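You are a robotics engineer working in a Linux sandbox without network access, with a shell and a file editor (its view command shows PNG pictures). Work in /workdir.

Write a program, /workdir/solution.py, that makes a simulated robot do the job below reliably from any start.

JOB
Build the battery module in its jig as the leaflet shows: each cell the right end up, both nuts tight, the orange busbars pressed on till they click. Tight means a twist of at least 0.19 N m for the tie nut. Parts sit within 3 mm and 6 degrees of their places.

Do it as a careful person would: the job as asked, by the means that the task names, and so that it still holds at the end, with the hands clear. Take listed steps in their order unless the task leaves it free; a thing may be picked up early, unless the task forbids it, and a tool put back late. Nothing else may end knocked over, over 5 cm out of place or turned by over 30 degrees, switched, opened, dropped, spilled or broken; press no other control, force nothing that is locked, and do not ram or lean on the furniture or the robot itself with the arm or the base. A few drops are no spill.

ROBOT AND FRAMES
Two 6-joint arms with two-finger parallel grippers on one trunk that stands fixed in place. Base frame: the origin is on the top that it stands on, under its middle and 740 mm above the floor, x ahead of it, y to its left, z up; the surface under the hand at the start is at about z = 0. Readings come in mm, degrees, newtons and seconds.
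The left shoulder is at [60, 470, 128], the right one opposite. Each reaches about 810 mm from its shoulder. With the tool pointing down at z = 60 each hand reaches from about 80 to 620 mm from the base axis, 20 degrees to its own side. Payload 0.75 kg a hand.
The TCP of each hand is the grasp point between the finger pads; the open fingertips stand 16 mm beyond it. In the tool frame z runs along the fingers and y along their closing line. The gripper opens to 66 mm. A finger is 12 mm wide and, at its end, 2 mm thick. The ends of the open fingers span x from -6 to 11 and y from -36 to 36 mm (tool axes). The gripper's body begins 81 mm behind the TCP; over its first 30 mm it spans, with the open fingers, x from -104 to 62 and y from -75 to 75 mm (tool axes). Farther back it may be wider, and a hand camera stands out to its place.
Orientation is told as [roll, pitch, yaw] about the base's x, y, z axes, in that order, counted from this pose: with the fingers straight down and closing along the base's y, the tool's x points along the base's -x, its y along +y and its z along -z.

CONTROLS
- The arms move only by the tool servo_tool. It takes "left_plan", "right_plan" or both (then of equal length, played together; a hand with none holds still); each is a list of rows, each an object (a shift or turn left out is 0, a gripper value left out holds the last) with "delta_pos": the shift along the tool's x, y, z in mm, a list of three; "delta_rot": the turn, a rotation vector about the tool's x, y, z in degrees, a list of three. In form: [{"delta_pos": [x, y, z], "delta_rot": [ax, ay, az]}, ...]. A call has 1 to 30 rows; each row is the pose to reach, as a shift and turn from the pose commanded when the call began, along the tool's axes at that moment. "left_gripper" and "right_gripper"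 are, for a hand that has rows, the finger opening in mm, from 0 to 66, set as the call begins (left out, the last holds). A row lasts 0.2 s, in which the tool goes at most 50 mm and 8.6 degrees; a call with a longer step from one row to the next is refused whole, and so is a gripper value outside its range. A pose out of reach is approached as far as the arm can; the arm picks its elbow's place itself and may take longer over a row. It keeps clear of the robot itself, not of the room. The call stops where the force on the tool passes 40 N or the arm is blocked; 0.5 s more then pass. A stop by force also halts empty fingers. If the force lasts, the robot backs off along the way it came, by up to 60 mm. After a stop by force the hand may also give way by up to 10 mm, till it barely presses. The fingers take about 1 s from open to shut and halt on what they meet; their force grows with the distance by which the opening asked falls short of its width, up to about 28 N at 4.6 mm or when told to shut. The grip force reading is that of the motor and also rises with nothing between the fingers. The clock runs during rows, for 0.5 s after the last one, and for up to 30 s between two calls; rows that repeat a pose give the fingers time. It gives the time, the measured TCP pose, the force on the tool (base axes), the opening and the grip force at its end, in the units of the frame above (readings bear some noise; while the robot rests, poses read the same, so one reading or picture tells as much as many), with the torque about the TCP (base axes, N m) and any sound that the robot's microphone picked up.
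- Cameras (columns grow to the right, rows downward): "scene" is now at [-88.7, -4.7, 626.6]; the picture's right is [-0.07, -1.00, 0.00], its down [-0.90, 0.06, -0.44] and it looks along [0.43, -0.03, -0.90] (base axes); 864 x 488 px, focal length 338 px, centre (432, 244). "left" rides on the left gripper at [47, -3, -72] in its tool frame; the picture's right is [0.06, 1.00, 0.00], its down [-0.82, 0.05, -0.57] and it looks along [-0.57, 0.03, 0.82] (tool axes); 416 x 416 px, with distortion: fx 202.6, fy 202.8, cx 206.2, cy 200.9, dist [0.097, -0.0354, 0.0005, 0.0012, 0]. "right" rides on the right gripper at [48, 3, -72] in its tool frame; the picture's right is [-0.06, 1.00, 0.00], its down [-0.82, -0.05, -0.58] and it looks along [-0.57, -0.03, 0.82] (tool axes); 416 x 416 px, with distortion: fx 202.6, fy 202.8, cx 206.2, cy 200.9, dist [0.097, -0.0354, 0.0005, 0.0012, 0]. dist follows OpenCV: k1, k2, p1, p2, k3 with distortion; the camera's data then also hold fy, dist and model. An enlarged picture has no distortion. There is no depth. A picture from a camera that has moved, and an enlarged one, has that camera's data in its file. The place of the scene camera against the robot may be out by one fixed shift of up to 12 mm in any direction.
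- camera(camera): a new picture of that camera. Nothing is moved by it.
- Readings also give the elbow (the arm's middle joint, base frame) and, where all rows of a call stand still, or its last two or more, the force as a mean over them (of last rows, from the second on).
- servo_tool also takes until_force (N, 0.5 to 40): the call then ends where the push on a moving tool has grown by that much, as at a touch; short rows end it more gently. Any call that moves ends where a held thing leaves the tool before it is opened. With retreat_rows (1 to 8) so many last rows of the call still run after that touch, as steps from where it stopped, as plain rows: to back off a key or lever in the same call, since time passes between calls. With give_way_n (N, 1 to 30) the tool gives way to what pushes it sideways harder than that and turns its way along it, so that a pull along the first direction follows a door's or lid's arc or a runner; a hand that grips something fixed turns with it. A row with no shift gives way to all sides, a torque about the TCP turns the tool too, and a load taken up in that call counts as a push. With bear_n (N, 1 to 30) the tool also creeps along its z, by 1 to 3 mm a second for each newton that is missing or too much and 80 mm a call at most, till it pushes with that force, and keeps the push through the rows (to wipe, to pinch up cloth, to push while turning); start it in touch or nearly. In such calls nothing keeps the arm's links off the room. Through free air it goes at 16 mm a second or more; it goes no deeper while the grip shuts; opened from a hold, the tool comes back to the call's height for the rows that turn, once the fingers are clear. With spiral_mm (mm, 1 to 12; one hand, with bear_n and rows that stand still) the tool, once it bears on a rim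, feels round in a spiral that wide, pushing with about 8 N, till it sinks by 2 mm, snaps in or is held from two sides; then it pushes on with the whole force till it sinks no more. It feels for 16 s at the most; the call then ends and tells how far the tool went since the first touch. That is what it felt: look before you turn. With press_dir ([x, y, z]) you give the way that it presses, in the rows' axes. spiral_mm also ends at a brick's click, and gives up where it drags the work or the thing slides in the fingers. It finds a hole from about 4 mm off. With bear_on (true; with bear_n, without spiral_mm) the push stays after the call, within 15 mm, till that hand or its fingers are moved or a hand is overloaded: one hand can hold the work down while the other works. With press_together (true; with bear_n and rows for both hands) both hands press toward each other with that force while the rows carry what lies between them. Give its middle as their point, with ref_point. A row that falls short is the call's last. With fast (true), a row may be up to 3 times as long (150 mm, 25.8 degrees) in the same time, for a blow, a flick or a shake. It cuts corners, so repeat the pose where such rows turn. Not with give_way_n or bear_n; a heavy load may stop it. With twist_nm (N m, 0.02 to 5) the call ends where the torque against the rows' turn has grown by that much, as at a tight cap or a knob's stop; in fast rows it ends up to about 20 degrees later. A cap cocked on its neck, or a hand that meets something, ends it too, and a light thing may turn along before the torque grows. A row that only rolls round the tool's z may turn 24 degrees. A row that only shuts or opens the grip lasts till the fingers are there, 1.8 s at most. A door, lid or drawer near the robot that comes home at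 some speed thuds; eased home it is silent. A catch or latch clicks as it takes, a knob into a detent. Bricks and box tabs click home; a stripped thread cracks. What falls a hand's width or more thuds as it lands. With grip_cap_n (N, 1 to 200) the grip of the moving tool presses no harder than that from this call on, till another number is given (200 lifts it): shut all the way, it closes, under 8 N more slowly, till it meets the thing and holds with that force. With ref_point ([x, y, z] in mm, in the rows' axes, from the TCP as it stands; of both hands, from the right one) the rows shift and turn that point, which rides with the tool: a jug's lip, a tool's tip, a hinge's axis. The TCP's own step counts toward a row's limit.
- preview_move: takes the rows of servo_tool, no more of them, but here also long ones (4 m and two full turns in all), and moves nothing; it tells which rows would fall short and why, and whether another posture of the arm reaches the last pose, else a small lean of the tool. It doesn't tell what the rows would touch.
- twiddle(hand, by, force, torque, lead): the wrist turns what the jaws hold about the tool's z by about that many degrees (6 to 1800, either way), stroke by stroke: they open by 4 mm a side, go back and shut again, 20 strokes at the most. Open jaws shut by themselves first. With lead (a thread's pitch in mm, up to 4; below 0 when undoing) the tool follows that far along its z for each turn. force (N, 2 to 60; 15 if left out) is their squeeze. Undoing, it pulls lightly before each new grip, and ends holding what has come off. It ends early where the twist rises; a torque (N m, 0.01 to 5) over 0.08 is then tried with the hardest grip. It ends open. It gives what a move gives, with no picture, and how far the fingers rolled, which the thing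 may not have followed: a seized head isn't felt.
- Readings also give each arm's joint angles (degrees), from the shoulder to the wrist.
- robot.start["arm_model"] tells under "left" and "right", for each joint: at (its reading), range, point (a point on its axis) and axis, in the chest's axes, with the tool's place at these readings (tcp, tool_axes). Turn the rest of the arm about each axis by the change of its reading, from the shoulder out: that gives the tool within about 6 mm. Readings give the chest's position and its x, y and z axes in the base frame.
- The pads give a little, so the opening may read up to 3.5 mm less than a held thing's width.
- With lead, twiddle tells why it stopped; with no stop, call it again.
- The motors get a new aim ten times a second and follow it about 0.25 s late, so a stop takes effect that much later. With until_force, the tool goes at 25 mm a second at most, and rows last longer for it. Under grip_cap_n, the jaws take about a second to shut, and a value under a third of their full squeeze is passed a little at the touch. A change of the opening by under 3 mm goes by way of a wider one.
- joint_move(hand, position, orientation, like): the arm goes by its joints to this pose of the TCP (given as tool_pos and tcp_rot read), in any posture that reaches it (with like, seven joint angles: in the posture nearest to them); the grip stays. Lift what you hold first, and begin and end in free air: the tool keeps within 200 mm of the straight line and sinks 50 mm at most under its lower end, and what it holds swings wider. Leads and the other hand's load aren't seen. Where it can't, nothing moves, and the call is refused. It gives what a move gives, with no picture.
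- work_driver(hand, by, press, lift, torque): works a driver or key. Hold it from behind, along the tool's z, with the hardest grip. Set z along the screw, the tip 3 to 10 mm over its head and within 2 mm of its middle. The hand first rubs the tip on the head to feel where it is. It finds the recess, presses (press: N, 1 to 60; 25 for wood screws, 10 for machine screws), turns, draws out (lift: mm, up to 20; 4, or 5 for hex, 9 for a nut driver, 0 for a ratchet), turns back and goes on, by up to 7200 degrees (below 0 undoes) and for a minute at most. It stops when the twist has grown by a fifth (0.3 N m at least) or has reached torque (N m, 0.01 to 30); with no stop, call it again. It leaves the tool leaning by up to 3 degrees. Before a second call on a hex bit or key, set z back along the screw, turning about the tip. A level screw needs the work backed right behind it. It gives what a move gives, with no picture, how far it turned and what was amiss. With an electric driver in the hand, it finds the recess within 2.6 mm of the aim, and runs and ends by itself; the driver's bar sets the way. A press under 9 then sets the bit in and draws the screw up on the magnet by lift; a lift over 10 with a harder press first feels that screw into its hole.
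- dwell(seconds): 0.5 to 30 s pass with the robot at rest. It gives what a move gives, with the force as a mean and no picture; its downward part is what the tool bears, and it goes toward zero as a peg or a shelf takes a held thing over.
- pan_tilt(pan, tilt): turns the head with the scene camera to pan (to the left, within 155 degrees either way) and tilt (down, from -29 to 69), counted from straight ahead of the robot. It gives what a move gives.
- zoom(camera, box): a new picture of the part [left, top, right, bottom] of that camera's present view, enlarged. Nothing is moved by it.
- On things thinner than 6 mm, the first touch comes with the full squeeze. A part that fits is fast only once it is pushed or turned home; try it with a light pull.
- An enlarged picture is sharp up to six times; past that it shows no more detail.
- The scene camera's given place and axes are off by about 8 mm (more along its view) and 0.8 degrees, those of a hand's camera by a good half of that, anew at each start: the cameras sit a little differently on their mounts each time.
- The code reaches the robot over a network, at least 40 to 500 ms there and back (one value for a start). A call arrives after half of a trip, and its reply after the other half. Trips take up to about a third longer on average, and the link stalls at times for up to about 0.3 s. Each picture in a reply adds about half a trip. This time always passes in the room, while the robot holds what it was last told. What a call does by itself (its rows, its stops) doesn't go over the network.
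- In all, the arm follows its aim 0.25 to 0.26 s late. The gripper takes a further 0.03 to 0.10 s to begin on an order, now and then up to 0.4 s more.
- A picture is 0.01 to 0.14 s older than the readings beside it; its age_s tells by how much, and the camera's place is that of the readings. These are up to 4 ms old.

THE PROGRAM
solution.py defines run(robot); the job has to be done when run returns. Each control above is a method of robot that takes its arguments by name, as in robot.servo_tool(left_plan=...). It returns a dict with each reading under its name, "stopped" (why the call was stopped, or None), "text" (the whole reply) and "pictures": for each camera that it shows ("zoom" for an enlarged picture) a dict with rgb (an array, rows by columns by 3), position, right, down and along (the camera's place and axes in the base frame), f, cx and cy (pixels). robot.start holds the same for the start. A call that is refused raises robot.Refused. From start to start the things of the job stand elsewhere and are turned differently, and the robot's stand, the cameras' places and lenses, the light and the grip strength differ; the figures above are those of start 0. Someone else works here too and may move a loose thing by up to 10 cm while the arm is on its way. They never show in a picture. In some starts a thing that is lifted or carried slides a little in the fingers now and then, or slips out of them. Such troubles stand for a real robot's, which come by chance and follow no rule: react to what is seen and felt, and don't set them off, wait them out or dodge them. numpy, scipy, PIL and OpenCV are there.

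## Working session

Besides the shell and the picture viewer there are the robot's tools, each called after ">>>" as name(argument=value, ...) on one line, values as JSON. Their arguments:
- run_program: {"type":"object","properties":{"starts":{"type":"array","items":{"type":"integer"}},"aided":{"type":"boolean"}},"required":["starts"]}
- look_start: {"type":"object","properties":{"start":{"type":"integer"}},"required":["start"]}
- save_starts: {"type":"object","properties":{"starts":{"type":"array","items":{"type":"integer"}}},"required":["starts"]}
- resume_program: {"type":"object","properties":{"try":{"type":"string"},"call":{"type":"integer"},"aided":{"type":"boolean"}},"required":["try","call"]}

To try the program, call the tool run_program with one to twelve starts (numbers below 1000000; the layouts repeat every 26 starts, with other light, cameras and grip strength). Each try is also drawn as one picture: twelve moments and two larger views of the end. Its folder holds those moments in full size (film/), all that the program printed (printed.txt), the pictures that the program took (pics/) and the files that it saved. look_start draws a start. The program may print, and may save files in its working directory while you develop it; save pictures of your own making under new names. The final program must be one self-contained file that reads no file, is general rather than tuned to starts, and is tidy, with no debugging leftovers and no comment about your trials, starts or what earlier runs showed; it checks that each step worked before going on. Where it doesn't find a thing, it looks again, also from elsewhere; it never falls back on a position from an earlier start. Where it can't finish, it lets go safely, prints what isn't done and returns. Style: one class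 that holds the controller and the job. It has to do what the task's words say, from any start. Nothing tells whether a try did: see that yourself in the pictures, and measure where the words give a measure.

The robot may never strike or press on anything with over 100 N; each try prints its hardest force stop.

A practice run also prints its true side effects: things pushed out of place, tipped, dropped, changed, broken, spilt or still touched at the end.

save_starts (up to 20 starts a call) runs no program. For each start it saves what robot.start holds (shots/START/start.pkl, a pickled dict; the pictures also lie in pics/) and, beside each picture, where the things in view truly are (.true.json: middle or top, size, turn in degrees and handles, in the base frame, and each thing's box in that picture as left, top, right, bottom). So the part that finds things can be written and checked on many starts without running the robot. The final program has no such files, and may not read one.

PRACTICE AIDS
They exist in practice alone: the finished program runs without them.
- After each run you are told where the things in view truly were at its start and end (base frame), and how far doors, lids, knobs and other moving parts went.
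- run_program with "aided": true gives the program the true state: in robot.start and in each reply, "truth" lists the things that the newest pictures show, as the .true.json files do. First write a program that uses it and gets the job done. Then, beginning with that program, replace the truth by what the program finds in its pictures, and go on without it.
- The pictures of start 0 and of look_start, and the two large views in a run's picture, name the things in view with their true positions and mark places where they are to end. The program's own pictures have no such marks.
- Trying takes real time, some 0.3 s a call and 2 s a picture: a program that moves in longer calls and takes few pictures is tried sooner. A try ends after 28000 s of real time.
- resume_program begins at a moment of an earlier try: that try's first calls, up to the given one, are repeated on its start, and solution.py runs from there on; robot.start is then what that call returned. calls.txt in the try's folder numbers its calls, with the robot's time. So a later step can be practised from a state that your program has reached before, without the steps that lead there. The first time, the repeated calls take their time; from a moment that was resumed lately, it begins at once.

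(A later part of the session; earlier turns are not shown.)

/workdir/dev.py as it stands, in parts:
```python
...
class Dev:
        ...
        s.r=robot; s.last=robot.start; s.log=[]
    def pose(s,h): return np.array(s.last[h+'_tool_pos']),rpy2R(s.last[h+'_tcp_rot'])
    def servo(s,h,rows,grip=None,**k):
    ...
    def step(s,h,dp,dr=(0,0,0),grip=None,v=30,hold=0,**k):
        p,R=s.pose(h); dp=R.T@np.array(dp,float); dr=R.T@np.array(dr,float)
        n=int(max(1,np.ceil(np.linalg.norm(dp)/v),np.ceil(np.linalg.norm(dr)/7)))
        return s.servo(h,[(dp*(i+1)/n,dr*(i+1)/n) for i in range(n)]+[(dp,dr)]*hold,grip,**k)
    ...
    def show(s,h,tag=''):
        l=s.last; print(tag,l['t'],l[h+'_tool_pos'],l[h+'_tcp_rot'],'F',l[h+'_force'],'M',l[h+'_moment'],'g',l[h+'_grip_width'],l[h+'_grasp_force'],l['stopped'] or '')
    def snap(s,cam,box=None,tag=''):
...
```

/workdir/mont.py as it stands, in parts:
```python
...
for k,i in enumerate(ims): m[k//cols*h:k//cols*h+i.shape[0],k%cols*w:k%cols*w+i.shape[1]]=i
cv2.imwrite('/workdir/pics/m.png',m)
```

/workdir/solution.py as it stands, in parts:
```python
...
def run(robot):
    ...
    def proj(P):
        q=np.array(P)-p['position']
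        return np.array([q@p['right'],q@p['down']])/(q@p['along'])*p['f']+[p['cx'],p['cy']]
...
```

>>> run_program(starts=[1])

```text
start 1: the program ran to its end; ended at 217 s after 263 calls; force stops 0; side effects: none; picture: runs/005_start1/film.png
truly, at the start (base frame, mm): lower cell holder middle [86.0, -235.0, 47.0], turned -106.0 degrees; cooling plate middle [115.0, 138.0, 21.0], turned -82.0 degrees; upper cell holder middle [308.0, -268.0, 7.0], turned 109.0 degrees; module cell middle [397.0, 362.0, 39.0], turned -77.0 degrees; module cell middle [342.0, 395.0, 39.0], turned -30.0 degrees; module cell middle [362.0, 309.0, 39.0], turned 17.0 degrees; module cell middle [431.0, 415.0, 39.0], turned 64.0 degrees; module cell middle [461.0, 287.0, 39.0], turned 111.0 degrees; module cell middle [371.0, 266.0, 39.0], turned 158.0 degrees; module cell middle [416.0, 276.0, 39.0], turned -155.0 degrees; module cell middle [352.0, 352.0, 39.0], turned -108.0 degrees; module cell middle [406.0, 319.0, 39.0], turned -61.0 degrees; module cell middle [441.0, 372.0, 39.0], turned -14.0 degrees; module cell middle [387.0, 405.0, 39.0], turned 33.0 degrees; module cell middle [451.0, 329.0, 39.0], turned 80.0 degrees; insulated busbar middle [408.0, 143.0, 17.0], turned -91.0 degrees
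truly, at the end (base frame, mm): lower cell holder middle [86.0, -235.0, 47.0], turned -106.0 degrees; cooling plate middle [115.0, 138.0, 21.0], turned -82.0 degrees; upper cell holder middle [308.0, -268.0, 7.0], turned 109.0 degrees; module cell middle [397.0, 362.0, 39.0], turned -77.0 degrees; module cell middle [342.0, 395.0, 39.0], turned -30.0 degrees; module cell middle [362.0, 309.0, 39.0], turned 17.0 degrees; module cell middle [431.0, 415.0, 39.0], turned 64.0 degrees; module cell middle [461.0, 287.0, 39.0], turned 111.0 degrees; module cell middle [371.0, 266.0, 39.0], turned 158.0 degrees; module cell middle [416.0, 276.0, 39.0], turned -155.0 degrees; module cell middle [352.0, 352.0, 39.0], turned -108.0 degrees; module cell middle [406.0, 319.0, 39.0], turned -61.0 degrees; module cell middle [441.0, 372.0, 39.0], turned -14.0 degrees; module cell middle [387.0, 405.0, 39.0], turned 33.0 degrees; module cell middle [451.0, 329.0, 39.0], turned 80.0 degrees; insulated busbar middle [408.0, 143.0, 17.0], turned -91.0 degrees
 199.8 [299.8, -100.4, 199.2] [0.1, 0.2, -0.6] F [4.8, 9.2, 2.9] M [0.02, 0.06, 0.07] g 66.0 0.1 
 202.2 [300.0, -101.8, 199.8] [-0.1, 0.0, -0.6] F [2.2, 3.7, -1.9] M [0.22, -0.04, 0.0] g 30.1 0.1 
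 204.6 [299.6, -101.7, 200.3] [0.0, 0.1, -0.6] F [1.8, 4.1, -1.2] M [0.02, -0.07, 0.0] g 10.1 0.0 
 206.7 [300.1, -101.3, 200.6] [0.1, 0.0, -0.6] F [5.7, 9.5, 2.6] M [-0.08, 0.18, 0.01] g 0.0 20.8
```

```bash
cd /workdir; cat > vlog.py <<'EOF'
import sys,pickle,cv2,numpy as np
# vlog.py run cols scale idx...
L=pickle.load(open(glob:=__import__('glob').glob(f'/workdir/runs/{sys.argv[1]}*/log.pkl')[0],'rb'))
cols=int(sys.argv[2]); sc=float(sys.argv[3]); idx=eval(sys.argv[4])
ims=[]
for i in idx:
    im=cv2.resize(L[i]['pic']['rgb'][:,:,::-1],None,fx=sc,fy=sc,interpolation=cv2.INTER_AREA if sc<1 else cv2.INTER_CUBIC)
    cv2.putText(im,f"{i} {L[i]['tag']}",(3,13),0,0.45,(0,255,255),1); ims.append(im)
h=max(i.shape[0] for i in ims); w=max(i.shape[1] for i in ims)
rows=(len(ims)+cols-1)//cols
m=np.zeros((rows*h,cols*w,3),np.uint8)
for k,i in enumerate(ims): m[k//cols*h:k//cols*h+i.shape[0],k%cols*w:k%cols*w+i.shape[1]]=i
cv2.imwrite('/workdir/pics/m.png',m)
EOF
python3 -c "
import pickle,itertools
L=pickle.load(open('runs/005_start1/log.pkl','rb'))
for k,g in itertools.groupby(enumerate(L),lambda e:(e[1]['cam'],e[1]['tag'])):
    g=list(g); print(k,g[0][0],g[-1][0],end='; ')
"; python3 vlog.py 005 4 1 "[8,11,15,16,24,59,60,67,70,72,74,77,79,82,83,87]"
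```

```text
('scene', '') 0 0; ('scene', 'lower') 1 1; ('scene', 'plate') 2 2; ('scene', 'upper') 3 3; ('scene', 'cells') 4 4; ('scene', 'bus') 5 5; ('scene', 'jig') 6 6; ('scene', 'nut') 7 7; ('left', 'cells') 8 13; ('left', 'bus') 14 19; ('left', 'jig') 20 57; ('left', 'plate') 58 63; ('right', 'upper') 64 71; ('right', 'lower') 72 85; ('right', 'nut') 86 91; ('right', 'jig') 92 115; ('scene', 'finger') 116 116; ('right', 'finger') 117 117; ('scene', 'finger') 118 118; ('right', 'finger') 119 119; ('scene', 'finger') 120 120; ('right', 'finger') 121 121; ('scene', 'finger') 122 122; ('right', 'finger') 123 123; ('scene', 'finger') 124 125; 
```

View /workdir/pics/m.png

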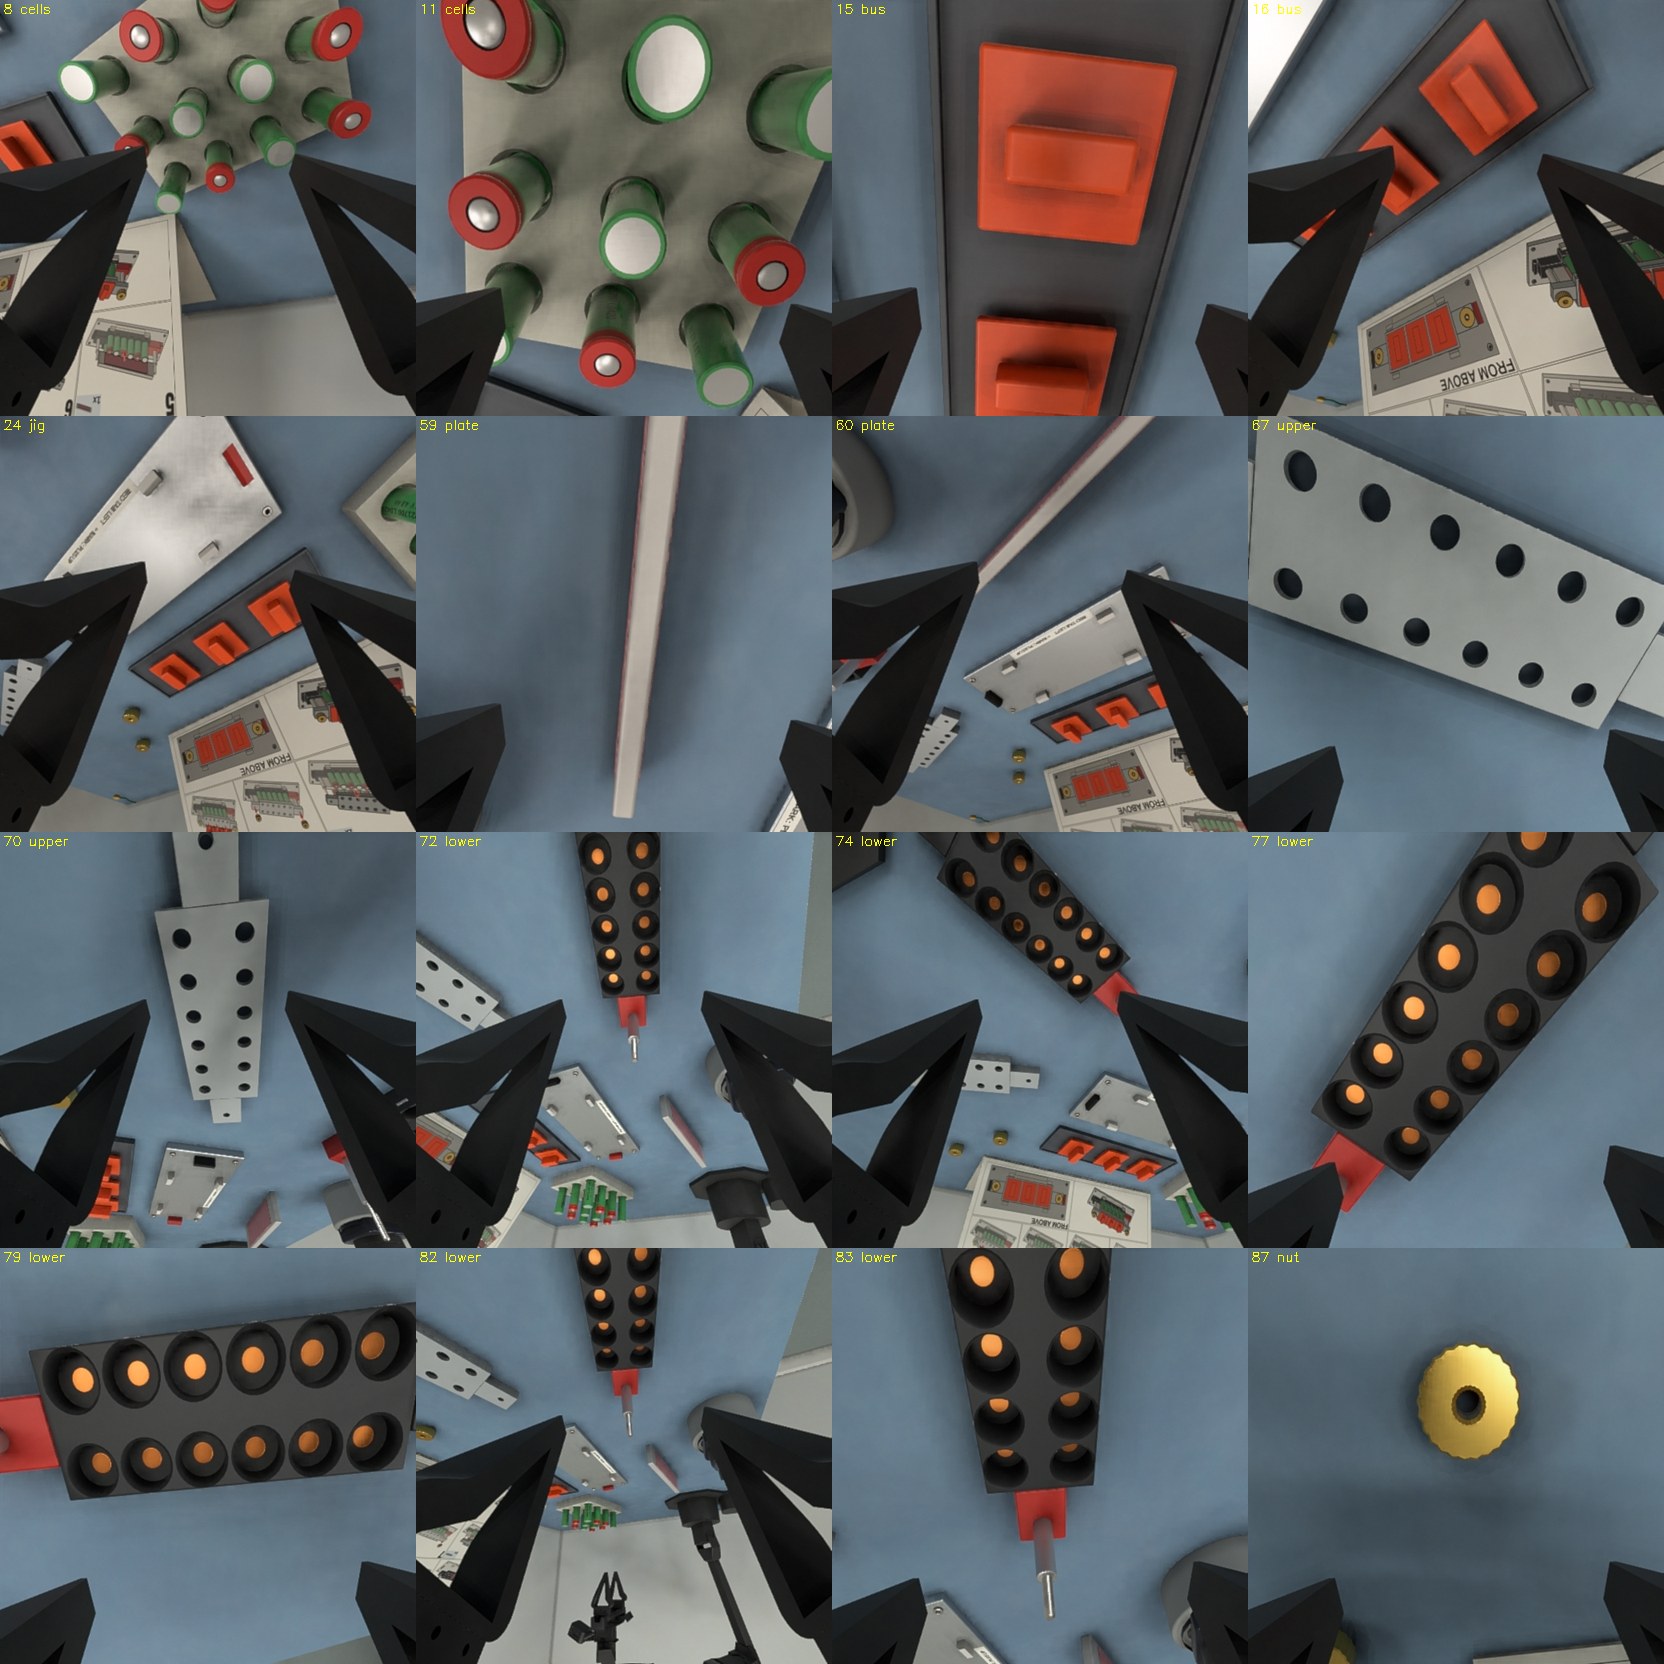

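```bash
cd /workdir; python3 vlog.py 005 3 0.66 "[116,118,122,124,125,7,117,119,121]"
```

```text
(no output)
```

View /workdir/pics/m.png

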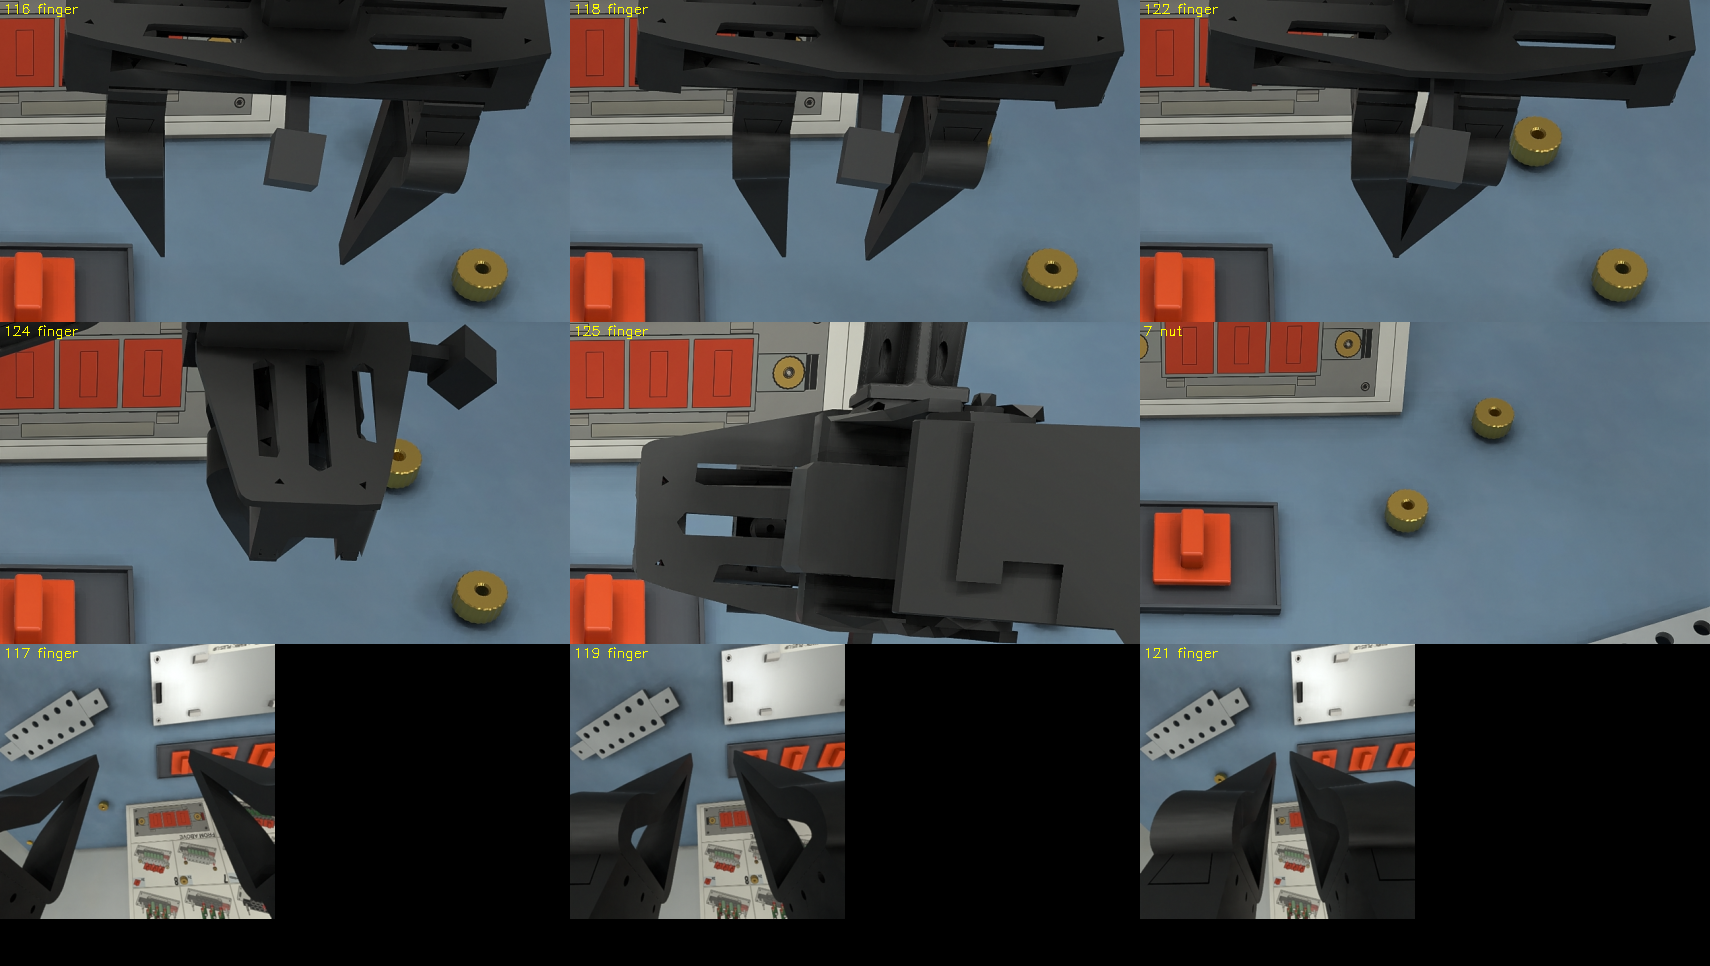

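```bash
cd /workdir; cat > t1.py <<'EOF'
import cv2,numpy as np,pickle
im=cv2.imread('runs/002_start1/pics/010_zoom.png')
print(im.shape)
im2=cv2.imread('runs/002_start1/pics/007_zoom.png')
# screw centres by dark centroid are rough; use plate corners from both zooms (rows offset 348.5)
full=np.zeros((837,864,3),np.uint8); full[:488]=im2
full[349:]=cv2.warpAffine(im,np.float32([[1,0,0],[0,1,-0.4]]),(864,488))
src=np.float32([[241.5,349],[805.5,340.5],[804.5,551.5],[245.5,560.5]])
S=6
dst=np.float32([[-136,-52],[136,-52],[136,52],[-136,52]])*S+np.float32([850,340])
w=cv2.warpPerspective(full,cv2.getPerspectiveTransform(src,dst),(1700,680),flags=cv2.INTER_CUBIC)
for x in range(-140,141,10):
    cv2.line(w,(850+x*S,0),(850+x*S,12),(0,255,255),1); cv2.line(w,(850+x*S,334),(850+x*S,346),(0,255,255),1)
cv2.imwrite('pics/m.png',w)
EOF
python3 t1.py
```

```text
(488, 864, 3)
```

View /workdir/pics/m.png

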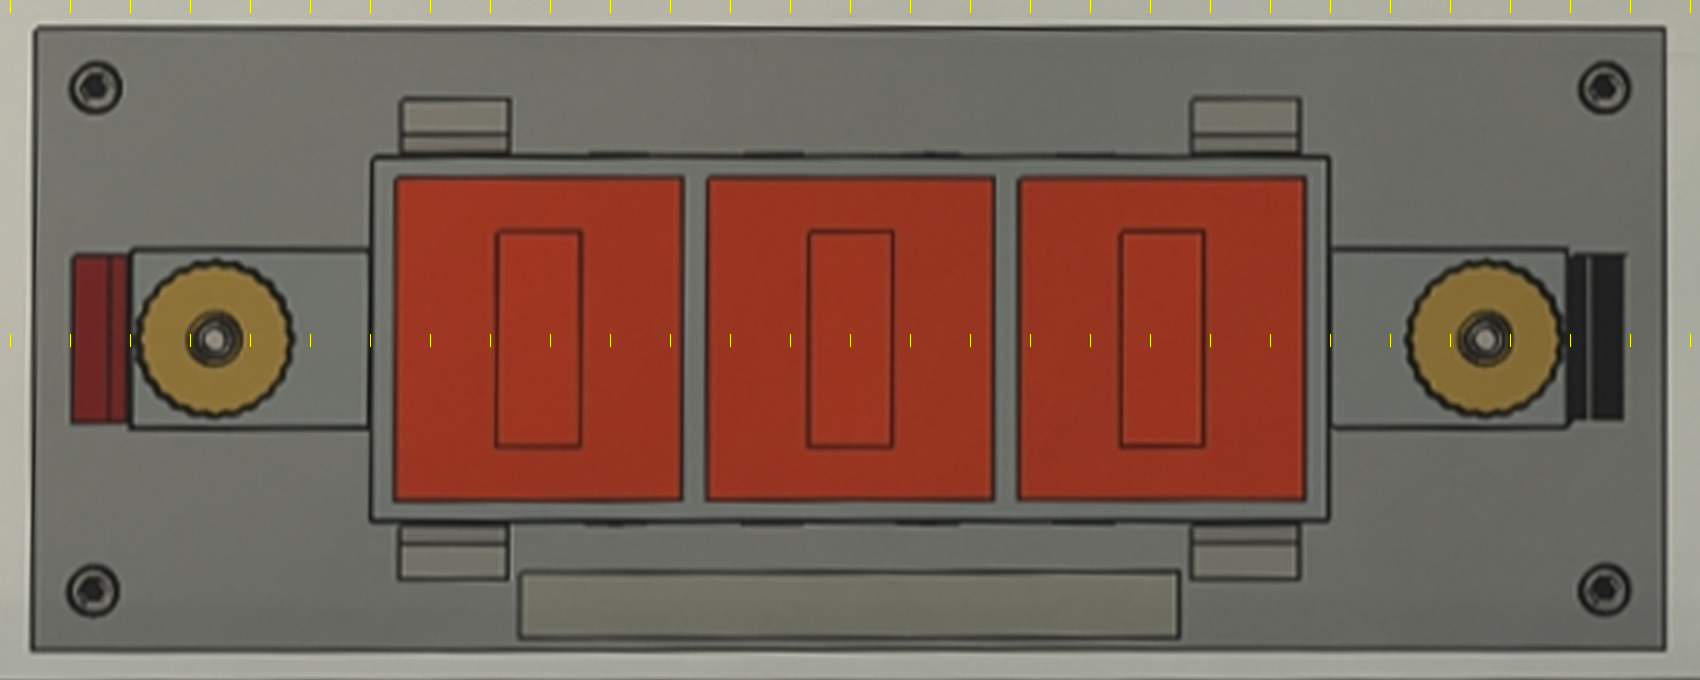

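```bash
mkdir -p /workdir/src; cd /workdir; cat > src/a_geom.py <<'EOF'
import cv2
import numpy as np
from scipy.spatial import ConvexHull
from scipy.spatial.transform import Rotation

X, Y, Z = np.eye(3)
DOWN = np.diag([-1.0, 1.0, -1.0])  # the tool's axes at roll = pitch = yaw = 0


# ---------------------------------------------------------------- poses (4 x 4, mm and degrees)

def rot(vector):
    return Rotation.from_rotvec(vector, degrees=True).as_matrix()


def pose(at=(0, 0, 0), axes=None, yaw=0.0):
    T = np.eye(4)
    T[:3, :3] = rot(yaw * Z) if axes is None else axes
    T[:3, 3] = at
    return T


def inv(T):
    return pose(-T[:3, :3].T @ T[:3, 3], T[:3, :3].T)


def apply(T, points):
    return np.asarray(points, float) @ T[:3, :3].T + T[:3, 3]


def nudge(T, step):
    """T shifted by step[:3] and turned about its own origin by step[3:], in the outer axes."""
    return pose(T[:3, 3] + step[:3], rot(step[3:]) @ T[:3, :3])


def gap(A, B):
    """The step that nudges B onto A."""
    turn = Rotation.from_matrix(A[:3, :3] @ B[:3, :3].T).as_rotvec(degrees=True)
    return np.r_[A[:3, 3] - B[:3, 3], turn]


def raised(T, height):
    return pose(T[:3, 3] + height * Z, T[:3, :3])


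def heading(v):
    return float(np.degrees(np.arctan2(v[1], v[0])))


def wrap(angle):
    return (angle + 180.0) % 360.0 - 180.0


def norm(v):
    return float(np.linalg.norm(v))


def lean(T):
    """The angle between the z axis of T and the upright."""
    return float(np.degrees(np.arccos(np.clip(T[2, 2], -1, 1))))


def cross_matrix(v):
    return np.array([[0, -v[2], v[1]], [v[2], 0, -v[0]], [-v[1], v[0], 0.0]])
EOF
cat > src/b_vision.py <<'EOF'


# ---------------------------------------------------------------- shapes and pictures

LIGHT, DARK, RED, WARM, GREEN = range(5)  # what an edge's own side has more of


class Shape:
    """The edges that a camera can find on a part, and the convex solids that hide what lies behind it."""

    def __init__(self):
        self.rows, self.tubes, self.solids = [], [], []

    def _add(self, points, inward, face, other, tint):
        n = len(points)
        along = np.gradient(points, axis=0)
        along /= np.linalg.norm(along, axis=1, keepdims=True)
        cols = [np.broadcast_to(v, (n, 3)) for v in (points, along, inward, face, other)]
        self.rows.append(np.hstack(cols + [np.full((n, 1), tint)]))

    def line(self, a, b, inward, face, tint, other=(0, 0, 0), step=3.0):
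        """An edge of a face; with the other face given, it counts only where it is an outline."""
        a, b = np.array(a, float), np.array(b, float)
        n = max(2, int(round(norm(np.round(b - a)) / step)))
        self._add(a + np.outer((np.arange(n) + 0.5) / n, b - a), inward, face, other, tint)

    def ring(self, centre, r, tint, up=1, outline=False, n=20):
        """The rim of a disc that faces up or down."""
        a = np.arange(-1, n + 1) * 2 * np.pi / n
        out = np.c_[np.cos(a), np.sin(a), 0 * a]
        self._add(np.array(centre) + r * out, -out, up * Z, out * outline, tint)
        self.rows[-1] = self.rows[-1][1:-1]

    def top(self, x, y, z, tint, sides='xXyY', step=3.0):
        """The edges of a rectangle that faces up."""
        ends = {'x': ((x[0], y[0]), (x[0], y[1]), X), 'X': ((x[1], y[0]), (x[1], y[1]), -X),
                'y': ((x[0], y[0]), (x[1], y[0]), Y), 'Y': ((x[0], y[1]), (x[1], y[1]), -Y)}
        for a, b, inward in (ends[s] for s in sides):
            self.line((*a, z), (*b, z), inward, Z, tint, step=step)

    def outline(self, x, y, z, tint, skip='', step=3.0):
        """The outline of a box, without the edges of the faces named in skip."""
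        span, axes = (x, y, z), np.eye(3)
        for k in range(3):
            i, j = (k + 1) % 3, (k + 2) % 3
            for si in (0, 1):
                for sj in (0, 1):
                    if ('xX', 'yY', 'zZ')[i][si] in skip or ('xX', 'yY', 'zZ')[j][sj] in skip:
                        continue
                    base = axes[i] * span[i][si] + axes[j] * span[j][sj]
                    ni, nj = axes[i] * (2 * si - 1), axes[j] * (2 * sj - 1)
                    self.line(base + axes[k] * span[k][0], base + axes[k] * span[k][1],
                              -(ni + nj), ni, tint, nj, step)

    def tube(self, xy, r, z, tint, step=3.0):
        """The two flanks of an upright cylinder."""
        n = max(2, int(round(round(z[1] - z[0]) / step)))
        self.tubes.append((np.array(xy, float), r, z[0] + (np.arange(n) + 0.5) / n * (z[1] - z[0]), tint))

    def hull(self, points):
        self.solids.append(np.unique(ConvexHull(points).equations.round(5), axis=0))

    def box(self, x, y, z):
        self.hull([(a, b, c) for a in x for b in y for c in z])

    def cylinder(self, xy, r, z):
        a = np.arange(12) * np.pi / 6
        self.hull([(xy[0] + r * np.cos(t), xy[1] + r * np.sin(t), c) for t in a for c in z])

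    def samples(self, eye):
        """Point, direction, own side and tint of each edge sample, and whether it faces the eye."""
        rows = np.vstack(self.rows)
        sight = eye - rows[:, :3]
        sight /= np.linalg.norm(sight, axis=1, keepdims=True)
        f, g = (sight * rows[:, 9:12]).sum(1), (sight * rows[:, 12:15]).sum(1)
        shown = [np.where(rows[:, 12:15].any(1), (f * g < 0) & (np.minimum(abs(f), abs(g)) > 0.03), f > 0.12)]
        parts = [rows[:, [0, 1, 2, 3, 4, 5, 6, 7, 8, 15]]]
        for xy, r, zs, tint in self.tubes:
            reach = max(norm(eye[:2] - xy), 1e-6)
            for side in (-1, 1):
                a = np.radians(heading(eye[:2] - xy)) + side * np.arccos(min(1.0, r / reach))
                c, s = np.cos(a), np.sin(a)
                parts.append(np.array([[xy[0] + r * c, xy[1] + r * s, z, 0, 0, 1, -c, -s, 0, tint] for z in zs]))
                shown.append(np.full(len(zs), reach > 1.8 * r))
        rows = np.vstack(parts)
        return rows[:, :3], rows[:, 3:6], rows[:, 6:9], rows[:, 9].astype(int), np.concatenate(shown)

    def hides(self, eye, points, grow):
        """Which points lie behind a solid (grown by so many mm), seen from the eye."""
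        hidden = np.zeros(len(points), bool)
        ray = points - eye
        for planes in self.solids:
            height = planes[:, :3] @ eye + planes[:, 3] - grow
            rate = ray @ planes[:, :3].T
            t = -height / np.where(abs(rate) < 1e-9, 1e-9, rate)
            enter = np.where(rate < 0, t, 0.0).max(1)
            leave = np.where(rate >= 0, t, 1.0).min(1)
            hidden |= enter < leave
        return hidden


class View:
    """A picture without distortion, with its colours balanced on the table's blue."""

    def __init__(self, picture, balance=(1.0, 1.0, 1.0)):
        self.f, self.centre = picture['f'], np.array([picture['cx'], picture['cy']]) - 0.5
        axes = np.array([picture[k] for k in ('right', 'down', 'along')], float).T
        self.told = pose(picture['position'], Rotation.from_matrix(axes).as_matrix())
        self.rgb = cv2.GaussianBlur(picture['rgb'].astype(np.float32) * np.float32(balance), (0, 0), 0.6)
        self.size = np.array(self.rgb.shape[1::-1])

    def project(self, points):
        """Pixels of points that are given in the camera's axes."""
        return points[..., :2] / np.maximum(points[..., 2:], 1.0) * self.f + self.centre

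    def colours(self, pixels):
        u = pixels.astype(np.float32)
        return cv2.remap(self.rgb, u[..., 0], u[..., 1], cv2.INTER_LINEAR, borderMode=cv2.BORDER_REPLICATE)

    def edges(self, pixels, normals, tint, reach):
        """Offsets of the three clearest fitting edges along each normal (which points to the own side)."""
        steps = np.arange(-reach - 3.0, reach + 3.1, 0.5)
        line = pixels[:, None] + normals[:, None] * steps[None, :, None]
        side = normals[:, None, ::-1] * [0.8, -0.8]
        rgb = (self.colours(line) + self.colours(line + side) + self.colours(line - side)) / 3
        own = np.take_along_axis(tints(rgb), tint[:, None, None], 2)[..., 0]
        rise = own[:, 6:] - own[:, :-6]
        peak = np.zeros_like(rise, bool)
        peak[:, 1:-1] = (rise[:, 1:-1] >= rise[:, :-2]) & (rise[:, 1:-1] > rise[:, 2:])
        score = np.where(peak & (rise > 0.09), rise, 0.0)
        best = np.argsort(-score, axis=1)[:, :3]
        strength = np.take_along_axis(score, best, 1)
        strength[strength < 0.3 * strength[:, :1]] = 0.0
        # The exact place is where the colour itself changes fastest.
        rows = np.arange(len(pixels))[:, None]
        swing = rgb[rows, best + 6] - rgb[rows, best]
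        near = np.clip(best[..., None] + np.arange(-1, 8), 1, len(steps) - 2)
        slope = ((rgb[rows[..., None], near + 1] - rgb[rows[..., None], near - 1]) * swing[:, :, None]).sum(3)
        weight = np.maximum(slope - 0.5 * slope.max(2, keepdims=True), 0.0) + 1e-9
        offset = (weight * steps[near]).sum(2) / weight.sum(2)
        return np.where(strength > 0, offset, np.nan), strength


def tints(rgb):
    """How light, dark, red, warm and green the colours are."""
    r, g, b = rgb[..., 0], rgb[..., 1], rgb[..., 2]
    total = r + g + b + 30.0
    light = np.log(total)
    return np.stack([light, -light, 2.5 * (r - g) / total, 2.5 * (r - b) / total, 2.0 * (2 * g - r - b) / total], -1)
EOF
cat > tools.py <<'EOF'
import pickle,glob,sys
exec(open('/workdir/src/a_geom.py').read()); exec(open('/workdir/src/b_vision.py').read())
np.set_printoptions(precision=2,suppress=True,linewidth=170)
def load(run): return pickle.load(open(glob.glob(f'/workdir/runs/{run}*/log.pkl')[0],'rb'))
def montage(ims,cols,fn='/workdir/pics/m.png'):
    h=max(i.shape[0] for i in ims); w=max(i.shape[1] for i in ims); rows=(len(ims)+cols-1)//cols
    m=np.zeros((rows*h,cols*w,3),np.uint8)
    for k,i in enumerate(ims): m[k//cols*h:k//cols*h+i.shape[0],k%cols*w:k%cols*w+i.shape[1]]=i
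    cv2.imwrite(fn,m)
def draw(v,items,sc=1.5,label=''):
    im=cv2.resize(np.clip(v.rgb[:,:,::-1],0,255).astype(np.uint8),None,fx=sc,fy=sc,interpolation=cv2.INTER_CUBIC)
    for uv,col in items:
        for u in uv:
            if np.all(np.abs(u)<5000): cv2.circle(im,tuple(int(round(a)) for a in ((u+0.5)*sc-0.5)*16),14,col,-1,cv2.LINE_AA,4)
    cv2.putText(im,label,(3,13),0,0.45,(0,255,255),1)
    return im
EOF
cat > fitdims.py <<'EOF'
from tools import *
def jig(d):
    s=Shape(); h=d['h']
    s.top((-d['L'],d['L']),(-d['W'],d['W']),h,LIGHT,step=4)
    for a in (-1,1):
        for b in (-1,1): s.ring((a*126,b*42,h+d['sh']),d['sr'],DARK,n=10)
    s.outline((-129.7,-122),(-14,14),(h,h+d['st']),RED,skip='X',step=2)
    s.outline((122,129.7),(-14,14),(h,h+d['st']),DARK,skip='x',step=2)
    s.box((-136,136),(-52,52),(0,h)); s.box((-130,-120),(-14,14),(h,h+d['st'])); s.box((120,130),(-14,14),(h,h+d['st']))
    return s
def lower(d):
    s=Shape(); h=d['h']
    s.outline((-80,80),(-d['W'],d['W']),(0,h),DARK)
    s.outline((-120,-80),(-15,15),(0,d['th']),RED,skip='X'); s.outline((80,120),(-15,15),(0,d['th']),DARK,skip='x')
    for i in range(6):
        for b in (-1,1):
            c=((i-2.5)*d['p'],b*d['y'])
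            s.ring((*c,d['fl']),d['cr'],WARM,n=12); s.ring((*c,h),d['sr'],DARK)
    for a in (-1,1):
        s.tube((a*106,0),d['pr'],(30,60),WARM); s.ring((a*106,0,d['ph']),d['pr'],LIGHT,n=12); s.ring((a*106,0,d['top']),d['tr'],LIGHT,n=8); s.cylinder((a*106,0),6,(0,66))
    s.box((-120,-80),(-15,15),(0,d['th']));s.box((80,120),(-15,15),(0,d['th']))
    return s
def upper(d):
    s=Shape(); h=d['h']
    s.top((-80,80),(-d['W'],d['W']),h,LIGHT,'yY'); s.top((-120,-80),(-15,15),d['th'],LIGHT,'xyY'); s.top((80,120),(-15,15),d['th'],LIGHT,'XyY')
    for y in ((-30,-16),(16,30)): s.top((-80,80),y,h,LIGHT,'xX')
    for i in range(6):
        for b in (-1,1): s.ring(((i-2.5)*d['p'],b*d['y'],h),d['hr'],DARK,n=12)
    for a in (-1,1): s.ring((a*106,0,d['th']),d['er'],DARK,n=10)
    return s
def bus(d):
    s=Shape()
    s.outline((-d['L'],d['L']),(-d['W'],d['W']),(d['z0'],d['z1']),RED)
    s.outline((-7,7),(-18,18),(d['z1'],d['z2']),RED,skip='z')
    s.top((-7,7),(-18,18),d['z2'],LIGHT)
    s.box((-24,24),(-27,27),(d['z0'],d['z1'])); s.box((-7,7),(-18,18),(d['z1'],d['z2']))
    return s
def plate(d):
    s=Shape(); s.top((-d['L'],d['L']),(-d['W'],d['W']),42,LIGHT)
    for b in (-1,1):
        s.line((-70,b*6,d['z0']),(70,b*6,d['z0']),Z,b*Y,RED); s.line((-70,b*6,d['z1']),(70,b*6,d['z1']),-Z,b*Y,RED)
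        for a in (-1,1): s.line((a*d['pl'],b*6,4),(a*d['pl'],b*6,38),-a*X,b*Y,RED)
    return s
def nut(d):
    s=Shape(); s.ring((0,0,d['h']),d['r'],WARM,outline=True,n=36); s.ring((0,0,d['z0']),d['r'],WARM,up=-1,outline=True,n=36); s.tube((0,0),d['r'],(1,11),WARM); s.ring((0,0,d['h']),d['hr'],DARK)
    return s
def fingers(g):
    s=Shape()
    for b in (-1,1): s.hull([(x,b*(g/2+y),z) for x,y,z in [(-6,0,16),(11,0,16),(-6,3,16),(11,3,16),(-28,0,-50),(28,0,-50),(-28,32,-50),(28,32,-50)]])
    return s
def tool(e):
    h=e['cam']; return pose(e['read'][h+'_tool_pos'],Rotation.from_euler('xyz',e['read'][h+'_tcp_rot'],degrees=True).as_matrix()@DOWN)
def geo(s,v,C):
    eye=inv(C)[:3,3]; P,T,W,tint,sh=s.samples(eye); p=apply(C,P); u=v.project(p)
    t=v.project(p+T@C[:3,:3].T*0.1)-u; n=np.c_[-t[:,1],t[:,0]]/(np.linalg.norm(t,axis=1,keepdims=True)+1e-12)
    w=v.project(p+W@C[:3,:3].T*0.1)-u; n*=np.sign((n*w).sum(1))[:,None]
    sh=sh&(p[:,2]>10)&(u>3).all(1)&(u<v.size-4).all(1)&~s.hides(eye,P,-0.4)
    return P,p,u,n,tint,sh
def vis(s,v,C,e):
    P,p,u,n,tint,sh=geo(s,v,C)
    if e['cam']!='scene':
        F=inv(tool(e))@v.told; sh&=~fingers(e['read'][e['cam']+'_grip_width']).hides(F[:3,3],apply(F,p),4.0)
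    return P,p,u,n,tint,sh
def jac(v,p,n,o):
    a=np.c_[n*v.f/p[:,2:],-(n*p[:,:2]).sum(1)*v.f/p[:,2]**2]
    return np.c_[a,np.cross(p-o,a)*np.pi/180]
def coarse(s,v,C,e,R=40):
    P,p,u,n,tint,sh=vis(s,v,C,e); u,n,tint=u[sh],n[sh],tint[sh]
    tt=cv2.GaussianBlur(tints(v.rgb)[...,[0,2,3,4]],(0,0),1.5); tt=np.dstack([tt[...,0],-tt[...,0],tt[...,1:]])
    best=(-1,)
    g=np.arange(-R,R+1,2); D=np.stack(np.meshgrid(g,g),-1).reshape(-1,1,2); m=u.mean(0)
    for a in (-4,-2,0,2,4):
        uu=(u-m)@rot(a*Z)[:2,:2].T+m
        def val(q):
            q=np.clip(np.round(q).astype(int),0,v.size-1); return tt[q[...,1],q[...,0],tint]
        sc=np.clip(val(uu+2.5*n+D)-val(uu-2.5*n+D),-0.1,0.35).mean(1); k=sc.argmax()
        if sc[k]>best[0]: best=(sc[k],uu+D[k])
    return best[1],sh
def fit(s,v,C0,e,co=True,prior=(8,8,8,3,3,3)):
    C=C0.copy(); Pi=np.diag(1/np.array(prior,float)**2)
    if co:
        tgt,sh=coarse(s,v,C,e,int(v.f/7))
        for it in range(3):
            P,p,u,n,tint,_=geo(s,v,C); J=jac(v,p[sh],n[sh],C[:3,3]); r=((tgt-u[sh])*n[sh]).sum(1)
            C=nudge(C,np.linalg.solve(J.T@J/400+Pi,J.T@r/400-Pi@gap(C,C0)))
    for reach,sig in ((9,3),(6,2),(4,1.2),(3,0.8),(3,0.6)):
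        P,p,u0,n,tint,sh=vis(s,v,C,e)
        off,st=v.edges(u0[sh],n[sh],tint[sh],reach); n=n[sh]; u0=u0[sh]; P=P[sh]
        for it in range(4):
            p=apply(C,P); r=off-((v.project(p)-u0)*n).sum(1)[:,None]; r=np.where(np.isnan(r),99,r); r=r[np.arange(len(r)),abs(r).argmin(1)]
            w=np.maximum(0,1-(r/(3*sig))**2)**2/sig**2/4; J=jac(v,p,n,C[:3,3])
            H=J.T@(J*w[:,None]); C=nudge(C,np.linalg.solve(H+Pi,J.T@(w*r)-Pi@gap(C,C0)))
    return C,dict(u=v.project(p),r=r,w=w,J=J,H=H,sh=sh,n=n)
def dims(fn,d,free,es,T,show=None,rounds=4):
    vs=[View(e['pic']) for e in es]; Cs=[]
    for v,e in zip(vs,es): Cs.append(fit(fn(d),v,inv(v.told)@T,e)[0])
    for rd in range(rounds):
        A=np.eye(len(free))*0.2; b=np.zeros(len(free)); s=fn(d); ss=[fn({**d,k:d[k]+0.02}) for k in free]; infos=[]
        for i,(v,e) in enumerate(zip(vs,es)):
            Cs[i],f=fit(s,v,Cs[i],e,False); infos.append(f)
            if (abs(f['r'])<1).mean()<0.4: continue
            u=geo(s,v,Cs[i])[2][f['sh']]
            D=np.array([((geo(q,v,Cs[i])[2][f['sh']]-u)*f['n']).sum(1)/0.02 for q in ss]).T
            w=np.maximum(0,1-(f['r']/(4 if rd<rounds-1 else 2))**2)**2; J=f['J']; Hi=np.linalg.inv(J.T@(J*w[:,None])+np.diag([.01]*3+[.1]*3)); B=D.T@(J*w[:,None])
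            A+=D.T@(D*w[:,None])-B@Hi@B.T; b+=D.T@(w*f['r'])-B@Hi@(J.T@(w*f['r']))
        x=np.linalg.solve(A,b)
        for k,dx in zip(free,x): d[k]+=dx
    print(fn.__name__,{k:round(float(x),2) for k,x in d.items()},np.sqrt(np.diag(np.linalg.inv(A))))
    print([round(float((abs(f['r'])<1).mean()),2) for f in infos])
    if show is not None: montage([draw(vs[i],[(infos[i]['u'][abs(infos[i]['r'])<1],(0,255,0)),(infos[i]['u'][abs(infos[i]['r'])>=1],(255,0,255))],1.3 if vs[i].size[0]<500 else 0.62,str(i)) for i in show],3)
    return Cs,infos,vs
JD=dict(L=136,W=52,h=8,sh=3,sr=2.3,st=10)
LD=dict(h=22,W=30.5,th=22,p=26,y=17,fl=4,cr=5,sr=12.5,pr=6,ph=68,top=93,tr=2)
if __name__=='__main__':
    L=load('005'); sel=lambda t:[e for e in L if e['tag']==t]
    w=sys.argv[1]
    if w=='jig': dims(jig,JD,['W','L','sh','sr','st'],sel('jig'),pose((283,58,0),yaw=-91),[0,3,4,12,35,45])
    if w=='lower': dims(lower,LD,['h','W','th','p','y','fl','cr','sr','pr','ph','top','tr'],sel('lower'),pose((86,-235,0),yaw=-106),[0,2,6,8,12,13],8)
    if w=='upper': dims(upper,dict(h=14,th=14,W=30.5,p=26,y=17,hr=5,er=3.5),['th','W','p','y','hr','er'],sel('upper'),pose((308,-268,0),yaw=109))
    if w=='bus': dims(bus,dict(L=24,W=27,z0=7,z1=13,z2=29),['L','W','z0','z1'],sel('bus'),pose((408,143,0),yaw=-91),[0,2,3,4,5,6],8)
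    if w=='plate': dims(plate,dict(L=98.5,W=5.5,z0=2,z1=40,pl=78),['W','z0','z1','pl'],sel('plate'),pose((115,138,0),yaw=-82),None,8)
EOF
for w in jig upper plate lower; do python3 fitdims.py $w; done
```

```text
upper {'h': 14.0, 'th': 13.84, 'W': 30.52, 'p': 26.05, 'y': 18.04, 'hr': 5.41, 'er': 3.41} [0.09 0.03 0.02 0.02 0.01 0.05]
[1.0, 1.0, 0.97, 1.0, 0.84, 1.0, 0.97, 1.0, 0.96]
lower {'h': 21.14, 'W': 30.46, 'th': 20.07, 'p': 26.03, 'y': 18.04, 'fl': 3.25, 'cr': 4.87, 'sr': 12.29, 'pr': 5.74, 'ph': 63.79, 'top': 89.78, 'tr': 1.35} [0.16 0.02 0.19 0.01 0.01 0.15 0.01 0.01 0.06 0.25 0.25 0.12]
[0.78, 0.94, 0.93, 0.95, 0.94, 0.96, 0.95, 0.88, 0.95, 0.85, 0.78, 0.86, 0.8, 0.86, 0.8]Traceback (most recent call last):
  File "/workdir/fitdims.py", line 117, in <module>
    if w=='jig': dims(jig,JD,['W','L','sh','sr','st'],sel('jig'),pose((283,58,0),yaw=-91),[0,3,4,12,35,45])
                 ~~~~^^^^^^^^^^^^^^^^^^^^^^^^^^^^^^^^^^^^^^^^^^^^^^^^^^^^^^^^^^^^^^^^^^^^^^^^^^^^^^^^^^^^^^
  File "/workdir/fitdims.py", line 103, in dims
    D=np.array([((geo(q,v,Cs[i])[2][f['sh']]-u)*f['n']).sum(1)/0.02 for q in ss]).T
                  ~~~~~~~~~~~~~~~~~^^^^^^^^^
IndexError: boolean index did not match indexed array along axis 0; size of axis is 340 but size of corresponding boolean axis is 336
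Traceback (most recent call last):
  File "/workdir/fitdims.py", line 121, in <module>
    if w=='plate': dims(plate,dict(L=98.5,W=5.5,z0=2,z1=40,pl=78),['W','z0','z1','pl'],sel('plate'),pose((115,138,0),yaw=-82),None,8)
                   ~~~~^^^^^^^^^^^^^^^^^^^^^^^^^^^^^^^^^^^^^^^^^^^^^^^^^^^^^^^^^^^^^^^^^^^^^^^^^^^^^^^^^^^^^^^^^^^^^^^^^^^^^^^^^^^^^^
  File "/workdir/fitdims.py", line 103, in dims
    D=np.array([((geo(q,v,Cs[i])[2][f['sh']]-u)*f['n']).sum(1)/0.02 for q in ss]).T
                  ~~~~~~~~~~~~~~~~~^^^^^^^^^
IndexError: boolean index did not match indexed array along axis 0; size of axis is 372 but size of corresponding boolean axis is 370
```

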